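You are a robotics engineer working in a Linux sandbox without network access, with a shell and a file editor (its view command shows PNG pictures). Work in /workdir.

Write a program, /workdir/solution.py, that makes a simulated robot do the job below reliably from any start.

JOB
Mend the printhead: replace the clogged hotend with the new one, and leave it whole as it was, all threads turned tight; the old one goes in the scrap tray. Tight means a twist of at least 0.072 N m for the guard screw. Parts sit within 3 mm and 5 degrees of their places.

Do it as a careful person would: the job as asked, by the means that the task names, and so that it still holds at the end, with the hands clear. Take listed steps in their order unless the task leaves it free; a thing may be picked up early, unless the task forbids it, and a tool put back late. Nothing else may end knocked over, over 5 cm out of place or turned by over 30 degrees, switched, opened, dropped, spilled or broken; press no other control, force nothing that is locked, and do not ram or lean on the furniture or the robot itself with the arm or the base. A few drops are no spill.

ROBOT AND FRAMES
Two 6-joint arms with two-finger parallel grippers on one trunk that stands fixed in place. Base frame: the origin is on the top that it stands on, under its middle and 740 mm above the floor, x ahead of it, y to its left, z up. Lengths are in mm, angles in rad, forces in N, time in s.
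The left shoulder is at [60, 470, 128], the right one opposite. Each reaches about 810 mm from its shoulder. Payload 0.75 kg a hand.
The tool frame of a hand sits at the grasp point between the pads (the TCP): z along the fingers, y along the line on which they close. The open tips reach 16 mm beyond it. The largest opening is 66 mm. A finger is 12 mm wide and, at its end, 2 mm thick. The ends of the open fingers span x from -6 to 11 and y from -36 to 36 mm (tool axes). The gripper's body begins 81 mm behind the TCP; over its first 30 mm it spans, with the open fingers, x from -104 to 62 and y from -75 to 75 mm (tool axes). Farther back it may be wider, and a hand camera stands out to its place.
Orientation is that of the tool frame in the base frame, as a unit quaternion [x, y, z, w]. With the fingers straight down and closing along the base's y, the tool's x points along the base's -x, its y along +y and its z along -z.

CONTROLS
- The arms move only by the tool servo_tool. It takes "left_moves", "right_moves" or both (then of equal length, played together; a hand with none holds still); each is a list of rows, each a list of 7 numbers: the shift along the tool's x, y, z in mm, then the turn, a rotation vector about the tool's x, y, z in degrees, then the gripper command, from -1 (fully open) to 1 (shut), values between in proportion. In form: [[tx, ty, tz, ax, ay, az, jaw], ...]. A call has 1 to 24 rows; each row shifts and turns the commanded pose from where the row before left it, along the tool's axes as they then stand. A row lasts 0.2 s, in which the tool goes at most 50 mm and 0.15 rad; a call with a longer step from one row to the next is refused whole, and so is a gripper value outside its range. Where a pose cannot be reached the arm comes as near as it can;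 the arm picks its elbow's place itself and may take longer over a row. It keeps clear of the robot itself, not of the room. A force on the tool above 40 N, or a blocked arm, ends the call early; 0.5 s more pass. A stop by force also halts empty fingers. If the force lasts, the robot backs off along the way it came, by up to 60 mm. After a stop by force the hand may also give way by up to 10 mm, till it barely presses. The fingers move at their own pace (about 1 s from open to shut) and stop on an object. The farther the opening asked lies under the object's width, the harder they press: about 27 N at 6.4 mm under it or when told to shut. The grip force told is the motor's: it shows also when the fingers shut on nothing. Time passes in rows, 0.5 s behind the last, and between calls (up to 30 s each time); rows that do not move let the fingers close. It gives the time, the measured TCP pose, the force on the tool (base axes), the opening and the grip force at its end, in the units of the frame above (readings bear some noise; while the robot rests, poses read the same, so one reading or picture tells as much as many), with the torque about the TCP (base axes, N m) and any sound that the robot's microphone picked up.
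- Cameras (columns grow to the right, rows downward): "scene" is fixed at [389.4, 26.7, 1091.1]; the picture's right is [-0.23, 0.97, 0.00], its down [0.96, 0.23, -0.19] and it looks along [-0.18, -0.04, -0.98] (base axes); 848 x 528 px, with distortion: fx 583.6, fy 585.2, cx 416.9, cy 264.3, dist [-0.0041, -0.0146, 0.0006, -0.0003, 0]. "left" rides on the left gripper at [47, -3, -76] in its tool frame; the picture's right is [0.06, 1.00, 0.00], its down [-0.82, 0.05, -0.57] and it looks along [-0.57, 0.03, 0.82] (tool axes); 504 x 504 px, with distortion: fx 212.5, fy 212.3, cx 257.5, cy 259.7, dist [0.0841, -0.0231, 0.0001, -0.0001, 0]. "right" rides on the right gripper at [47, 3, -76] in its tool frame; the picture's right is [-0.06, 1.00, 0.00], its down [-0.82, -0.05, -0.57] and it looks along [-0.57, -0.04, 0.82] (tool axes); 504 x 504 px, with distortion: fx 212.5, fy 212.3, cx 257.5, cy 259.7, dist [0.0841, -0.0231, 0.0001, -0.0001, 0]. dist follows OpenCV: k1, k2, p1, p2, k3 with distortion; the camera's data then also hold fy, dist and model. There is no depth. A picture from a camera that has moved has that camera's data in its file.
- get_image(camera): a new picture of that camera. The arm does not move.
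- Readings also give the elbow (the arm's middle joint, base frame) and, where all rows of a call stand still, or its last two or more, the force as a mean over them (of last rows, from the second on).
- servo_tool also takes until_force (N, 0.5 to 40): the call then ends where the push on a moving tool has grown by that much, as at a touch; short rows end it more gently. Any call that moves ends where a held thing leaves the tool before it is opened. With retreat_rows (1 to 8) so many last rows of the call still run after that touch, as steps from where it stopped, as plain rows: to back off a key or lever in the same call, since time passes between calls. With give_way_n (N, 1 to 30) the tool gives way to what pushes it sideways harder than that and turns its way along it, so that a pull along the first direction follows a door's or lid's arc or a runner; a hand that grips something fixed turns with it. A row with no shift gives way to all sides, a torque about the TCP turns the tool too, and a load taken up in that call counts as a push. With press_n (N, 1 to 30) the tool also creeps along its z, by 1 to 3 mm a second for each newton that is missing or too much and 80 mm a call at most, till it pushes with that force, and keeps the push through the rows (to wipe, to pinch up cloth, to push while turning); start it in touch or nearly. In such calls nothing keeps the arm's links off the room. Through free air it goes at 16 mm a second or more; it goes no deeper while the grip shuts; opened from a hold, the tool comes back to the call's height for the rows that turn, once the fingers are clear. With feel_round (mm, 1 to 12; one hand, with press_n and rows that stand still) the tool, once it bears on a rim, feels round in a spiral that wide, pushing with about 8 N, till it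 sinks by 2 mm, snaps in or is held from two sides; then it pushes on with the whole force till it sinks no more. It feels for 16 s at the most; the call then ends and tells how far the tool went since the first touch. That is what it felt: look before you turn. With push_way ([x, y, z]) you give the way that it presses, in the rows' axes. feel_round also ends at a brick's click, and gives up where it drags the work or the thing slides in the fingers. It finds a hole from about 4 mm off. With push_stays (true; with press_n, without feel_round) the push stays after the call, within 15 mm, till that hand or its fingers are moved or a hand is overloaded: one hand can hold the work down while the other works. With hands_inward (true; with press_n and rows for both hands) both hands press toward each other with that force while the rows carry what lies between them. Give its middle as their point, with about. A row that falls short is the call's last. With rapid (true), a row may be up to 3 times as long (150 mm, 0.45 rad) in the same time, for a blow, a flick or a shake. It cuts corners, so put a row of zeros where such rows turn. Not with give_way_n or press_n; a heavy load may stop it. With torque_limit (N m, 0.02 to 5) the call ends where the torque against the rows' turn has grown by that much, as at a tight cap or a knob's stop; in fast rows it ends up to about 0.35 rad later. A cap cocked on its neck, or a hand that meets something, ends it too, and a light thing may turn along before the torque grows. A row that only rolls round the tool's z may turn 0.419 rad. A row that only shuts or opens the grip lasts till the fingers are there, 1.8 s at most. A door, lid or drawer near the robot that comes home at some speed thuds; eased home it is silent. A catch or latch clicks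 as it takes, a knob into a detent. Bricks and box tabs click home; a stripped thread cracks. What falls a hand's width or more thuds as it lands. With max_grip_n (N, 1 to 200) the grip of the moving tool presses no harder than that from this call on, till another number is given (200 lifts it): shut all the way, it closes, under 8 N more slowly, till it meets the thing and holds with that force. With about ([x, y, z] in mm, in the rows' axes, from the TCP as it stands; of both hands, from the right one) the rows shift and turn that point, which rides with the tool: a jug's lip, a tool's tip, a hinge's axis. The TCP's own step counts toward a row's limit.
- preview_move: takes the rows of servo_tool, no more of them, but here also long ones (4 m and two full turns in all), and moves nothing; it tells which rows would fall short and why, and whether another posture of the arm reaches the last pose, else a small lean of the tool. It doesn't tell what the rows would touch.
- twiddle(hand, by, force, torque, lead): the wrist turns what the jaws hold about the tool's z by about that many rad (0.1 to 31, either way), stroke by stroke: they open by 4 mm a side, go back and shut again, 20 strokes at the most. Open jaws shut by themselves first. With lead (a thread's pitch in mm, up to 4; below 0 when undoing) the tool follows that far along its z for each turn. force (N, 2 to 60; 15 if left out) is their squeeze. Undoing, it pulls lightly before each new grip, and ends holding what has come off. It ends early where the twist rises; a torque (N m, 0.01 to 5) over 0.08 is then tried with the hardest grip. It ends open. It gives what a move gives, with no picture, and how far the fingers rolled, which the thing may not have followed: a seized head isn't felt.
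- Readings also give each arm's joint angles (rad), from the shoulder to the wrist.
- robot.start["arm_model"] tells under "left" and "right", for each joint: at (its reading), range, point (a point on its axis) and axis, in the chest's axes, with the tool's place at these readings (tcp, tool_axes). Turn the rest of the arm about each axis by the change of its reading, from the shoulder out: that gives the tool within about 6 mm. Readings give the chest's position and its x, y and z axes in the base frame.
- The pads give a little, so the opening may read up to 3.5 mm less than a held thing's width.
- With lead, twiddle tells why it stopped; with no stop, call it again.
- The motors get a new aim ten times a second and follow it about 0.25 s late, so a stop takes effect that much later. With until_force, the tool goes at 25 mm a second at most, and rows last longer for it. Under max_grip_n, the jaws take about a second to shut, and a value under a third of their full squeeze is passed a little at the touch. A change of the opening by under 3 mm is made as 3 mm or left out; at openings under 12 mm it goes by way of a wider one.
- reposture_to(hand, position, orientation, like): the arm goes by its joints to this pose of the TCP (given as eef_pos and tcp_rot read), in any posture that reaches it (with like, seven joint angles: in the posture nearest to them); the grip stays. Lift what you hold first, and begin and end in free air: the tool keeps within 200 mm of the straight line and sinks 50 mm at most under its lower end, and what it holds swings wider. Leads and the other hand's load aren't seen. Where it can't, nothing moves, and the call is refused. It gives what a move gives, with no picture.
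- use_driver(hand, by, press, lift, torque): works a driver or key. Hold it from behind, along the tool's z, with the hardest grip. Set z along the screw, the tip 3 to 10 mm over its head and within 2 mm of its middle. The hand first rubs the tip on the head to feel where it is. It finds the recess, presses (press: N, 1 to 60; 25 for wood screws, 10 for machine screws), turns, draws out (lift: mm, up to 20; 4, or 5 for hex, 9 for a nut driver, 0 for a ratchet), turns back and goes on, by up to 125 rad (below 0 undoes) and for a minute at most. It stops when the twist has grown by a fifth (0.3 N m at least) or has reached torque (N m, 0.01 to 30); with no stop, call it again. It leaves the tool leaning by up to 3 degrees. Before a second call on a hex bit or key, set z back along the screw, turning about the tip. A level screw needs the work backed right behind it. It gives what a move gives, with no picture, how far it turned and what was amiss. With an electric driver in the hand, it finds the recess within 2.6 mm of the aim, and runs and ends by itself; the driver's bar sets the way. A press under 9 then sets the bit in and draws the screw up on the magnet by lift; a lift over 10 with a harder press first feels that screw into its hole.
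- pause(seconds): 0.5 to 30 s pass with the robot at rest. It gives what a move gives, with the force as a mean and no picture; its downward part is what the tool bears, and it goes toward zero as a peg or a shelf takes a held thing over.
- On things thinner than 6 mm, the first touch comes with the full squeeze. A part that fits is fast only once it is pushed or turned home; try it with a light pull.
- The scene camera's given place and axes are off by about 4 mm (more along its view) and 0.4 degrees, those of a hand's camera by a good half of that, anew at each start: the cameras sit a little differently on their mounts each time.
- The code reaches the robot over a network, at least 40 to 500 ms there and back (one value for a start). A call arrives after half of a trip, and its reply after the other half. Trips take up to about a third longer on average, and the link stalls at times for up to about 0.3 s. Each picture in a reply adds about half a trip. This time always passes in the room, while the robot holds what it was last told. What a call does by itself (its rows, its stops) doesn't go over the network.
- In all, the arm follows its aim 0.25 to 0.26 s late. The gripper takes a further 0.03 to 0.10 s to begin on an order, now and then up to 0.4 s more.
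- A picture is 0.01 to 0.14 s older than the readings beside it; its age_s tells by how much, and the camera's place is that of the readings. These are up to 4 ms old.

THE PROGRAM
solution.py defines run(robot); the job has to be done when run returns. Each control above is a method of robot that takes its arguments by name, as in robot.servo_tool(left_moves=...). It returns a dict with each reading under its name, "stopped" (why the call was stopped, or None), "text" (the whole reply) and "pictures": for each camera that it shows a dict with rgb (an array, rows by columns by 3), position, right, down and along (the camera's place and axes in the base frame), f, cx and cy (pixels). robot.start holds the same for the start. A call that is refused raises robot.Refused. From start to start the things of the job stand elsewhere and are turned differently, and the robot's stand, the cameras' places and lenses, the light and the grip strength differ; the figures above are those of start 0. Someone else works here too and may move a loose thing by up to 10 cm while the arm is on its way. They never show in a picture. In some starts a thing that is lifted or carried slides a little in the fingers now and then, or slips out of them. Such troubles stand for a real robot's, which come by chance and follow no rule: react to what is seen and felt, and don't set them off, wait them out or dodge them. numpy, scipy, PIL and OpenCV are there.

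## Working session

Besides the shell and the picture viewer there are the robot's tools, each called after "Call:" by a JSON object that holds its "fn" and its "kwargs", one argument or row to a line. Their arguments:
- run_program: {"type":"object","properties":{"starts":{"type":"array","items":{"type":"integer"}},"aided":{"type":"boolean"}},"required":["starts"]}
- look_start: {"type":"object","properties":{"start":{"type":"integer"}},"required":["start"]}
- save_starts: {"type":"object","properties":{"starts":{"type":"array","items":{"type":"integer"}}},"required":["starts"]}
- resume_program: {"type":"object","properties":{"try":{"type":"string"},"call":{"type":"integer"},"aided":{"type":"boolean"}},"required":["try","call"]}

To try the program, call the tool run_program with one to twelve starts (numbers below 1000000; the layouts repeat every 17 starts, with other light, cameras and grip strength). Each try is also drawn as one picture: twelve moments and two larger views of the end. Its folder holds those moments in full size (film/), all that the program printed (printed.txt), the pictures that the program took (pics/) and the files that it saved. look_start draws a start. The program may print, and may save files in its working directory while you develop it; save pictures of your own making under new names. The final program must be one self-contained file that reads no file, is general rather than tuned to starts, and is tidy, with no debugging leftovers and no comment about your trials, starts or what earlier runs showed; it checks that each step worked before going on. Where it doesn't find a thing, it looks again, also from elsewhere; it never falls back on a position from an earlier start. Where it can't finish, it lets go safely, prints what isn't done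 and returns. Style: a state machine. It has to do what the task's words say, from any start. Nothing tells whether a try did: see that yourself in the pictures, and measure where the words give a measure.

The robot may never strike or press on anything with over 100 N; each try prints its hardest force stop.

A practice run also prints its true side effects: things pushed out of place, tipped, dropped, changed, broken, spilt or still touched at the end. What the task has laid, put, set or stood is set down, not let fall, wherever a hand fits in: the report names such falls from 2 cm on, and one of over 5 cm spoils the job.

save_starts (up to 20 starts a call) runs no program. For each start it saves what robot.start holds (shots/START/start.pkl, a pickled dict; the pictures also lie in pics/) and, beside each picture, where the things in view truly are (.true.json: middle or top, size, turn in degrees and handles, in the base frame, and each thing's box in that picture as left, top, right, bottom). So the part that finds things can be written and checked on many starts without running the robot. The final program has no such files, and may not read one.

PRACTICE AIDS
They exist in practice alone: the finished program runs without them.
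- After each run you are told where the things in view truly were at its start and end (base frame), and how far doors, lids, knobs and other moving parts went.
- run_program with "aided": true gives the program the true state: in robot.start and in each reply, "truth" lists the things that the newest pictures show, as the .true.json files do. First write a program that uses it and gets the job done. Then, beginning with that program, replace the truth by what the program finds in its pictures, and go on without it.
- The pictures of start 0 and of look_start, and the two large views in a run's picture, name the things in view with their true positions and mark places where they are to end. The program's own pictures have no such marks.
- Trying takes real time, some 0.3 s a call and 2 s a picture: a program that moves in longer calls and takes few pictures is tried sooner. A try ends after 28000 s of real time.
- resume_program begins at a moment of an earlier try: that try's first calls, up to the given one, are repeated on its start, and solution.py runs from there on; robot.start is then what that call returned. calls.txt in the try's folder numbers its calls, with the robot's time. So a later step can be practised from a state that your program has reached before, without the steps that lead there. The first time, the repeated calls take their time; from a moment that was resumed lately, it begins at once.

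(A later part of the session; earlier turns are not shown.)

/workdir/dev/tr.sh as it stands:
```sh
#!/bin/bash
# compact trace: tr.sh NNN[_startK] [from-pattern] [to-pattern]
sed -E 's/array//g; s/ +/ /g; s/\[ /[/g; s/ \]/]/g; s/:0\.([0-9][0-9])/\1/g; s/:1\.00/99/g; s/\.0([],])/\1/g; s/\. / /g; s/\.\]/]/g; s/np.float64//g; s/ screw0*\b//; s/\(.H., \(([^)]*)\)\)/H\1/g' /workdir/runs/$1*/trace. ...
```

View /tmp/a.png

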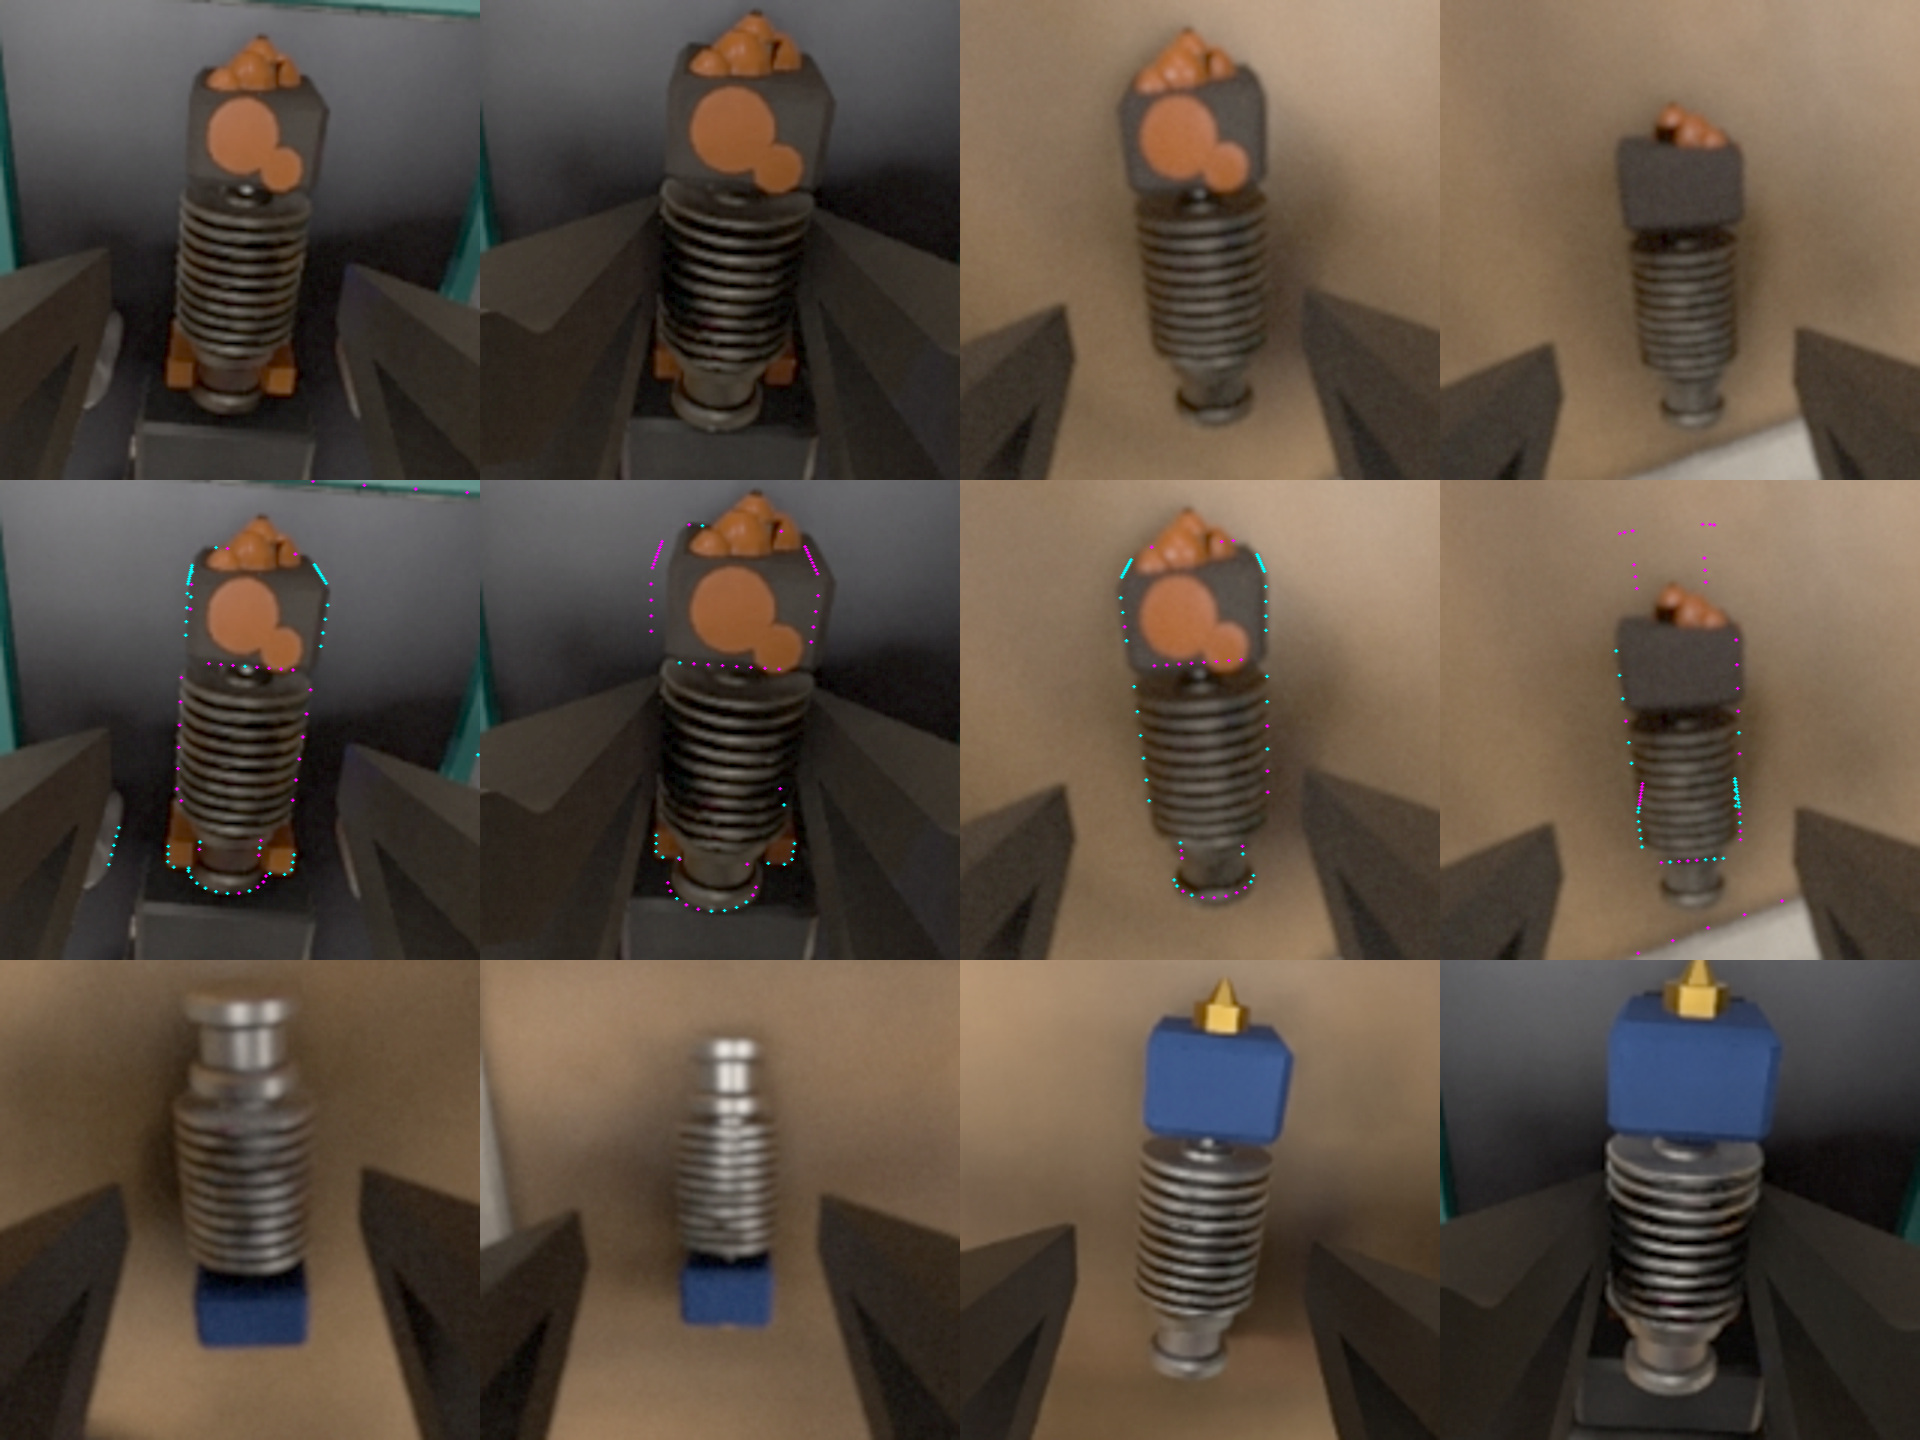

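```bash
cd /workdir; for s in 2 1; do dev/tr.sh 059_start$s . '=== unscrew' | grep -E 'spot' | cut -c1-150; done; dev/tr.sh 059_start2 | grep 'spot new' | cut -c1-120; ls runs/059_start2/pics | head -12; cat runs/059_start2/pics/$(ls runs/059_start2/pics | grep json | head -1) | head -c 600
```

```text
[5] spot printhead (([192., 82]), 0) 
[8] spot leaflet (([393., 100]), 6) 
[8] spot tool block (([251., -178]), -21) est[265.9 -138.2 35] true[261 -151 35] y-111.0/-111.0 t0.0/0
[8] spot electric driver (([251., -178]), 159) est[250.5 -177.9 6] true[246 -191 6] y68.8/None t0.0/[0.01, 0, 1]
[8] spot scrap tray (([66., -305]), -91) est[65.8 -304.6 13] true[68 -275 13] y178.9/-90.0 t0.0/0
[8] spot new hotend (([127., 85]), -112) est[139.2 115 11] true[41 -123 11] y158.2/-133.0 t0.0/0
[33] spot new hotend (([110., 63]), -110) est[120.5 92.8 11] true[41 -123 11] y160.1/-133.0 t0.0/0
[33] spot electric driver (([246., -188]), 159) 
[33] spot tool block (([248., -186]), -21) est[263.4 -146.6 35] true[261 -151 35] y-110.7/-111.0 t0.0/0
[33] spot scrap tray (([71., -277]), -90) est[71.4 -277.2 13] true[68 -275 13] y-179.6/-90.0 t0.0/0
[33] spot leaflet (([387., 78]), 8) 
[158] t=237 > free_spot left fan guard 
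[183] t=270 > free_spot left fan duct 
[207] t=301 > free_spot left neck clamp 
[327] spot new hotend False 
[327] spot neck clamp (([38., 142]), -44) est[32.8 147 5.8] true[35 147 5] y-134.3/-135.0 t0.1/0
[327] spot fan duct (([237., 208]), 1) est[210.8 207.6 19.3] true[213 205 19] y-89.3/-90.0 t0.2/0
[327] spot fan guard (([148., 225]), 1) est[121.7 224.2 3.4] true[124 222 3] y-89.1/-90.0 t0.2/0
[327] spot electric driver (([248., -189]), -19) est[247.9 -189 6.4] true[247 -191 6] y-108.8/None t1.8/[-0.03, 0, 1]
[327] spot tool block (([247., -190]), -21) est[261.9 -149.8 35.7] true[261 -151 35] y-110.8/-111.0 t0.4/0
[327] spot scrap tray (([73., -272]), -89) est[73.5 -271.5 13] true[68 -275 13] y-178.7/-90.0 t0.0/0
[327] spot leaflet (([559., 303]), -83) 
[414] t=527 > free_spot left clogged hotend 
[426] spot clogged hotend False 
[444] spot clogged hotend (([154., -84]), -110) est[164.4 -53.5 11] true[169 -42 11] y160.2/160.0 t0.0/95
[444] spot new hotend False 
[444] spot neck clamp (([38., 142]), -44) est[32.8 147 5.8] true[35 147 5] y-134.3/-135.0 t0.1/0
[444] spot fan duct (([237., 208]), 1) est[210.8 207.6 19.3] true[213 205 19] y-89.3/-90.0 t0.2/0
[444] spot fan guard (([148., 225]), 1) est[121.7 224.2 3.4] true[124 222 3] y-89.1/-90.0 t0.2/0
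[444] spot electric driver (([248., -189]), -19) est[247.9 -189 6.4] true[247 -191 6] y-108.8/None t1.8/[-0.03, 0, 1]
[444] spot tool block (([247., -190]), -21) est[261.9 -149.8 35.7] true[261 -151 35] y-110.8/-111.0 t0.4/0
[444] spot scrap tray (([72., -277]), -90) est[71.9 -276.7 13] true[68 -275 13] y-179.6/-90.0 t0.0/0
[444] spot leaflet (([588., 330]), -85) 
[447] spot clogged hotend False 
[456] spot clogged hotend (([180., -5]), 74) est[170.7 -35.5 11] true[169 -42 11] y-16.4/160.0 t0.0/95
[456] spot new hotend False 
[456] spot neck clamp (([38., 142]), -44) est[32.8 147 5.8] true[35 147 5] y-134.3/-135.0 t0.1/0
[456] spot fan duct False 
[456] spot fan guard (([148., 225]), 1) est[121.7 224.2 3.4] true[124 222 3] y-89.1/-90.0 t0.2/0
[456] spot electric driver (([248., -189]), -19) 
[456] spot tool block (([247., -190]), -21) est[261.9 -149.8 35.7] true[261 -151 35] y-110.8/-111.0 t0.4/0
[456] spot scrap tray (([70., -271]), -92) est[69.7 -271.4 13] true[68 -275 13] y177.6/-90.0 t0.0/0
[456] spot leaflet (([567., 360]), -74) 
[459] spot clogged hotend (([179., -13]), 70) est[167.7 -43 11] true[169 -42 11] y-19.9/160.0 t0.0/95
[461] spot clogged hotend (([154., -83]), -109) est[164 -52.9 11] true[169 -42 11] y161.0/160.0 t0.0/95
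[470] spot clogged hotend (([180., -5]), 73) est[170.6 -35.9 11] true[169 -42 11] y-16.9/160.0 t0.0/95
[470] spot new hotend (([225., 62]), -112) est[236.7 91.6 11] true[41 -123 11] y157.9/-133.0 t0.0/0
[470] spot neck clamp (([38., 142]), -44) est[32.8 147 5.8] true[35 147 5] y-134.3/-135.0 t0.1/0
[470] spot fan duct (([237., 208]), 1) est[210.8 207.6 19.3] true[213 205 19] y-89.3/-90.0 t0.2/0
[470] spot fan guard (([148., 225]), 1) est[121.7 224.2 3.4] true[124 222 3] y-89.1/-90.0 t0.2/0
[470] spot electric driver (([248., -189]), -19) 
[470] spot tool block (([247., -190]), -21) est[261.9 -149.8 35.7] true[261 -151 35] y-110.8/-111.0 t0.4/0
[470] spot scrap tray (([72., -276]), -90) est[72.3 -276.3 13] true[68 -275 13] y-179.6/-90.0 t0.0/0
[470] spot leaflet (([565., 410]), -65) 
[473] spot clogged hotend False 
[482] spot clogged hotend (([181., -4]), 73) est[171.7 -34.2 11] true[169 -42 11] y-16.6/160.0 t0.0/95
[482] spot new hotend (([360., -62]), -112) est[372 -32.7 11] true[41 -123 11] y158.3/-133.0 t0.0/0
[482] spot neck clamp (([38., 142]), -44) est[32.8 147 5.8] true[35 147 5] y-134.3/-135.0 t0.1/0
[482] spot fan duct False 
[482] spot fan guard (([148., 225]), 1) est[121.7 224.2 3.4] true[124 222 3] y-89.1/-90.0 t0.2/0
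[482] spot electric driver (([248., -189]), -19) est[247.9 -189 6.4] true[247 -191 6] y-108.8/None t1.8/[-0.03, 0, 1]
[482] spot tool block (([247., -190]), -21) est[261.9 -149.8 35.7] true[261 -151 35] y-110.8/-111.0 t0.4/0
[482] spot scrap tray (([69., -271]), -92) est[69.2 -270.8 13] true[68 -275 13] y178.5/-90.0 t0.0/0
[482] spot leaflet (([560., 402]), -65) 
[485] spot clogged hotend False 
[487] spot clogged hotend False 
[496] spot clogged hotend (([181., -5]), 73) est[171 -35.7 11] true[169 -42 11] y-17.5/160.0 t0.0/95
[496] spot new hotend (([383., -65]), -85) est[380.6 -33.4 11] true[41 -123 11] y-175.4/-133.0 t0.0/0
[496] spot neck clamp (([38., 142]), -44) est[32.8 147 5.8] true[35 147 5] y-134.3/-135.0 t0.1/0
[496] spot fan duct (([237., 208]), 1) est[210.8 207.6 19.3] true[213 205 19] y-89.3/-90.0 t0.2/0
[496] spot fan guard (([148., 225]), 1) est[121.7 224.2 3.4] true[124 222 3] y-89.1/-90.0 t0.2/0
[496] spot electric driver (([248., -189]), -19) est[247.9 -189 6.4] true[247 -191 6] y-108.8/None t1.8/[-0.03, 0, 1]
[496] spot tool block (([247., -190]), -21) est[261.9 -149.8 35.7] true[261 -151 35] y-110.8/-111.0 t0.4/0
[496] spot scrap tray (([72., -276]), -90) est[72.2 -276.5 13] true[68 -275 13] y-179.6/-90.0 t0.0/0
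[496] spot leaflet (([569., 385]), -70) 
[499] spot clogged hotend (([180., -13]), 69) est[168.5 -42.7 11] true[169 -42 11] y-20.6/160.0 t0.0/95
[508] spot clogged hotend (([183., -5]), 70) est[172.1 -35.5 11] true[169 -42 11] y-19.7/160.0 t0.0/95
[508] spot new hotend (([363., -62]), -111) est[374 -32.5 11] true[41 -123 11] y159.1/-133.0 t0.0/0
[508] spot neck clamp (([38., 142]), -44) est[32.8 147 5.8] true[35 147 5] y-134.3/-135.0 t0.1/0
[508] spot fan duct (([237., 208]), 1) est[210.8 207.6 19.3] true[213 205 19] y-89.3/-90.0 t0.2/0
[508] spot fan guard (([148., 225]), 1) est[121.7 224.2 3.4] true[124 222 3] y-89.1/-90.0 t0.2/0
[508] spot electric driver (([248., -189]), -19) est[247.9 -189 6.4] true[247 -191 6] y-108.8/None t1.8/[-0.03, 0, 1]
[508] spot tool block (([247., -190]), -21) est[261.9 -149.8 35.7] true[261 -151 35] y-110.8/-111.0 t0.4/0
[508] spot scrap tray (([70., -271]), -92) est[70 -270.7 13] true[68 -275 13] y177.6/-90.0 t0.0/0
[508] spot leaflet (([584., 363]), -78) 
[5] spot printhead (([153., 112]), 0) 
[8] spot leaflet (([364., 118]), 7) 
[8] spot tool block (([299., -265]), -12) est[308.2 -223.1 35] true[286 -209 35] y-102.1/-103.0 t0.0/0
[8] spot electric driver (([299., -268]), -11) est[299.5 -268.1 6] true[276 -251 6] y-101.4/None t0.0/[0.01, 0, 1]
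[8] spot scrap tray (([31., -238]), 90) est[30.8 -238.1 13] true[18 -225 13] y-0.4/-90.0 t0.0/0
[8] spot new hotend (([196., -200]), 49) est[175.2 -223.8 11] true[149 -201 11] y-41.3/-4.0 t0.0/0
[33] spot new hotend (([152., -173]), 75) est[144.1 -204.2 11] true[149 -201 11] y-15.1/-4.0 t0.0/0
[33] spot electric driver (([278., -259]), -11) est[278.5 -259.2 6] true[276 -251 6] y-101.4/None t0.0/[0.01, 0, 1]
[33] spot tool block (([269., -250]), -13) est[278.1 -208.4 35] true[286 -209 35] y-102.6/-103.0 t0.0/0
[33] spot scrap tray (([10., -228]), 90) est[10.4 -228.2 13] true[18 -225 13] y0.3/-90.0 t0.0/0
[33] spot leaflet (([325., 118]), 10) 
[162] t=230 > free_spot left fan guard 
[186] t=258 > free_spot left fan duct 
[301] spot new hotend (([153., -170]), 76) est[145 -201.5 11] true[149 -201 11] y-14.1/-4.0 t0.0/0
[301] spot fan duct (([190., 255]), 0) est[164.4 254.9 19] true[172 252 19] y-89.6/-90.0 t0.3/0
[301] spot fan guard (([100., 254]), 0) est[74.4 253.6 3.4] true[82 251 3] y-89.9/-90.0 t0.2/0
[301] spot electric driver (([273., -247]), -11) est[273.2 -246.5 11.2] true[276 -252 6] y-101.2/None t1.0/[0, 0.02, 1]
[301] spot tool block (([273., -247]), -13) est[282.4 -204.8 39] true[286 -209 35] y-102.7/-103.0 t0.7/0
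[301] spot scrap tray (([11., -226]), 90) est[11.3 -226.1 13] true[18 -225 13] y0.5/-90.0 t0.0/0
[301] spot leaflet (([326., 126]), 9) 
[390] t=510 > free_spot left neck clamp 
[399] spot new hotend (([154., -169]), 75) est[145.9 -200.2 11] true[149 -201 11] y-15.3/-4.0 t0.0/0
[399] spot fan duct (([190., 255]), 0) est[164.4 254.9 19] true[172 252 19] y-89.6/-90.0 t0.3/0
[399] spot fan guard (([100., 254]), 0) est[74.4 253.6 3.4] true[82 252 3] y-89.9/-91.0 t0.2/0
[399] spot electric driver (([273., -247]), -11) est[273.2 -246.5 11.2] true[276 -252 6] y-101.2/None t1.0/[0, 0.02, 1]
[399] spot tool block (([273., -247]), -13) est[282.4 -204.8 39] true[286 -209 35] y-102.7/-103.0 t0.7/0
[399] spot scrap tray (([12., -226]), 91) 
[399] spot leaflet (([327., 127]), 9) 
[399] t=518 > free_spot left neck clamp 
[408] spot new hotend (([172., -187]), 48) est[150.4 -211.2 11] true[149 -201 11] y-41.6/-4.0 t0.0/0
[408] spot fan duct (([190., 255]), 0) est[164.4 254.9 19] true[172 252 19] y-89.6/-90.0 t0.3/0
[408] spot fan guard (([100., 254]), 0) est[74.4 253.6 3.4] true[82 252 3] y-89.9/-91.0 t0.2/0
[408] spot electric driver (([273., -247]), -11) est[273.2 -246.5 11.2] true[276 -252 6] y-101.2/None t1.0/[0, 0.02, 1]
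[408] spot tool block (([273., -247]), -13) est[282.4 -204.8 39] true[286 -209 35] y-102.7/-103.0 t0.7/0
[408] spot scrap tray (([12., -227]), 90) 
[408] spot leaflet (([326., 125]), 9) 
[408] t=528 > free_spot left neck clamp 
[417] spot new hotend (([154., -169]), 75) est[146 -200.3 11] true[149 -201 11] y-14.6/-4.0 t0.0/0
[417] spot fan duct (([190., 255]), 0) est[164.4 254.9 19] true[172 252 19] y-89.6/-90.0 t0.3/0
[417] spot fan guard (([100., 254]), 0) est[74.4 253.6 3.4] true[82 252 3] y-89.9/-91.0 t0.2/0
[417] spot electric driver (([273., -247]), -11) est[273.2 -246.5 11.2] true[276 -252 6] y-101.2/None t1.0/[0, 0.02, 1]
[417] spot tool block (([273., -247]), -13) est[282.4 -204.8 39] true[286 -209 35] y-102.7/-103.0 t0.7/0
[417] spot scrap tray (([12., -226]), 91) 
[417] spot leaflet (([328., 125]), 9) 
[417] t=538 > free_spot left neck clamp 
[426] spot new hotend (([153., -170]), 76) est[145.3 -201.3 11] true[149 -201 11] y-14.0/-4.0 t0.0/0
[426] spot fan duct (([190., 255]), 0) est[164.4 254.9 19] true[172 252 19] y-89.6/-90.0 t0.3/0
[426] spot fan guard (([100., 254]), 0) est[74.4 253.6 3.4] true[82 252 3] y-89.9/-91.0 t0.2/0
[426] spot electric driver (([276., -258]), -11) est[276 -258.4 6] true[276 -252 6] y-100.7/None t0.0/[0, 0.02, 1]
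[426] spot tool block (([273., -247]), -13) est[282.4 -204.8 39] true[286 -209 35] y-102.7/-103.0 t0.7/0
[426] spot scrap tray (([12., -227]), 91) 
[426] spot leaflet (([326., 126]), 9) 
[426] t=547 > free_spot left neck clamp 
[435] spot new hotend (([153., -170]), 76) est[145.8 -200.6 11] true[149 -201 11] y-13.8/-4.0 t0.0/0
[435] spot fan duct (([190., 255]), 0) est[164.4 254.9 19] true[172 252 19] y-89.6/-90.0 t0.3/0
[435] spot fan guard (([100., 254]), 0) est[74.4 253.6 3.4] true[82 252 3] y-89.9/-91.0 t0.2/0
[435] spot electric driver (([275., -258]), -11) est[275.3 -257.8 6] true[276 -252 6] y-100.7/None t0.0/[0, 0.02, 1]
[435] spot tool block (([273., -247]), -13) est[282.4 -204.8 39] true[286 -209 35] y-102.7/-103.0 t0.7/0
[435] spot scrap tray (([12., -226]), 90) 
[435] spot leaflet (([327., 126]), 9) 
[435] t=556 > free_spot left neck clamp 
[444] spot new hotend (([154., -171]), 75) est[145.5 -202 11] true[149 -201 11] y-15.0/-4.0 t0.0/0
[444] spot fan duct (([190., 255]), 0) est[164.4 254.9 19] true[172 252 19] y-89.6/-90.0 t0.3/0
[444] spot fan guard (([100., 254]), 0) est[74.4 253.6 3.4] true[82 252 3] y-89.9/-91.0 t0.2/0
[444] spot electric driver (([275., -258]), -11) est[275 -257.5 6] true[276 -252 6] y-100.7/None t0.0/[0, 0.02, 1]
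[444] spot tool block (([273., -247]), -13) est[282.4 -204.8 39] true[286 -209 35] y-102.7/-103.0 t0.7/0
[444] spot scrap tray (([12., -226]), 91) 
[444] spot leaflet (([327., 126]), 9) 
[444] t=566 > free_spot left neck clamp 
[453] spot new hotend (([174., -190]), 49) est[153.2 -213.9 11] true[149 -201 11] y-41.2/-4.0 t0.0/0
[453] spot fan duct (([190., 255]), 0) est[164.4 254.9 19] true[172 252 19] y-89.6/-90.0 t0.3/0
[453] spot fan guard (([100., 254]), 0) est[74.4 253.6 3.4] true[82 252 3] y-89.9/-90.0 t0.2/0
[453] spot electric driver (([275., -257]), -11) est[274.9 -257.5 6] true[276 -252 6] y-100.7/None t0.0/[0, 0.02, 1]
[453] spot tool block (([273., -247]), -13) est[282.4 -204.8 39] true[286 -209 35] y-102.7/-103.0 t0.7/0
[453] spot scrap tray (([12., -226]), 91) 
[453] spot leaflet (([326., 126]), 9) 
[453] t=576 > free_spot left neck clamp 
[462] spot new hotend (([170., -186]), 56) est[152.4 -212.3 11] true[149 -201 11] y-34.0/-4.0 t0.0/0
[462] spot fan duct (([190., 255]), 0) est[164.4 254.9 19] true[172 252 19] y-89.6/-90.0 t0.3/0
[462] spot fan guard (([100., 254]), 0) est[74.4 253.6 3.4] true[82 252 3] y-89.9/-90.0 t0.2/0
[462] spot electric driver (([275., -257]), -11) est[274.7 -257.4 6] true[276 -252 6] y-100.9/None t0.0/[0, 0.02, 1]
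[462] spot tool block (([273., -247]), -13) est[282.4 -204.8 39] true[286 -209 35] y-102.7/-103.0 t0.7/0
[462] spot scrap tray (([12., -227]), 91) 
[462] spot leaflet (([326., 125]), 9) 
[8] spot new hotend (([127., 85]), -112) est[139.2 115 11] true[41 -123 11] y158.2/-133.0 t0.0/0
[33] spot new hotend (([110., 63]), -110) est[120.5 92.8 11] true[41 -123 11] y160.1/-133.0 t0.0/0
[327] spot new hotend False 
[444] spot new hotend False 
[456] spot new hotend False 
[470] spot new hotend (([225., 62]), -112) est[236.7 91.6 11] true[41 -123 11] y157.9/-133.0 t0.0/0
[482] spot new hotend (([360., -62]), -112) est[372 -32.7 11] true[41 -123 11] y158.3/-133.0 t0.0/0
[496] spot new hotend (([383., -65]), -85) est[380.6 -33.4 11] true[41 -123 11] y-175.4/-133.0 t0.0/0
[508] spot new hotend (([363., -62]), -111) est[374 -32.5 11] true[41 -123 11] y159.1/-133.0 t0.0/0
000_left.json
000_left.png
000_right.json
000_right.png
000_scene.json
000_scene.png
007_scene.json
007_scene.png
008_scene.json
008_scene.png
009_left.json
009_left.png
{"position": [285.9, 115.3, 331.0], "right": [-0.0531, 0.9985, 0.016], "down": [0.8253, 0.0349, 0.5636], "along": [0.5622, 0.0431, -0.8258], "f": 212.5, "cx": 257.5, "cy": 259.7, "fy": 212.3, "dist": [0.0841, -0.0231, 0.0001, -0.0001, 0], "model": "radial", "age_s": 0.02}
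```

```bash
cd /workdir && wc -l src/*.py
```

```text
   97 src/10_geometry.py
  323 src/20_vision.py
  160 src/30_shapes.py
  295 src/40_arm.py
  278 src/50_bench.py
  755 src/60_job.py
 1908 total
```

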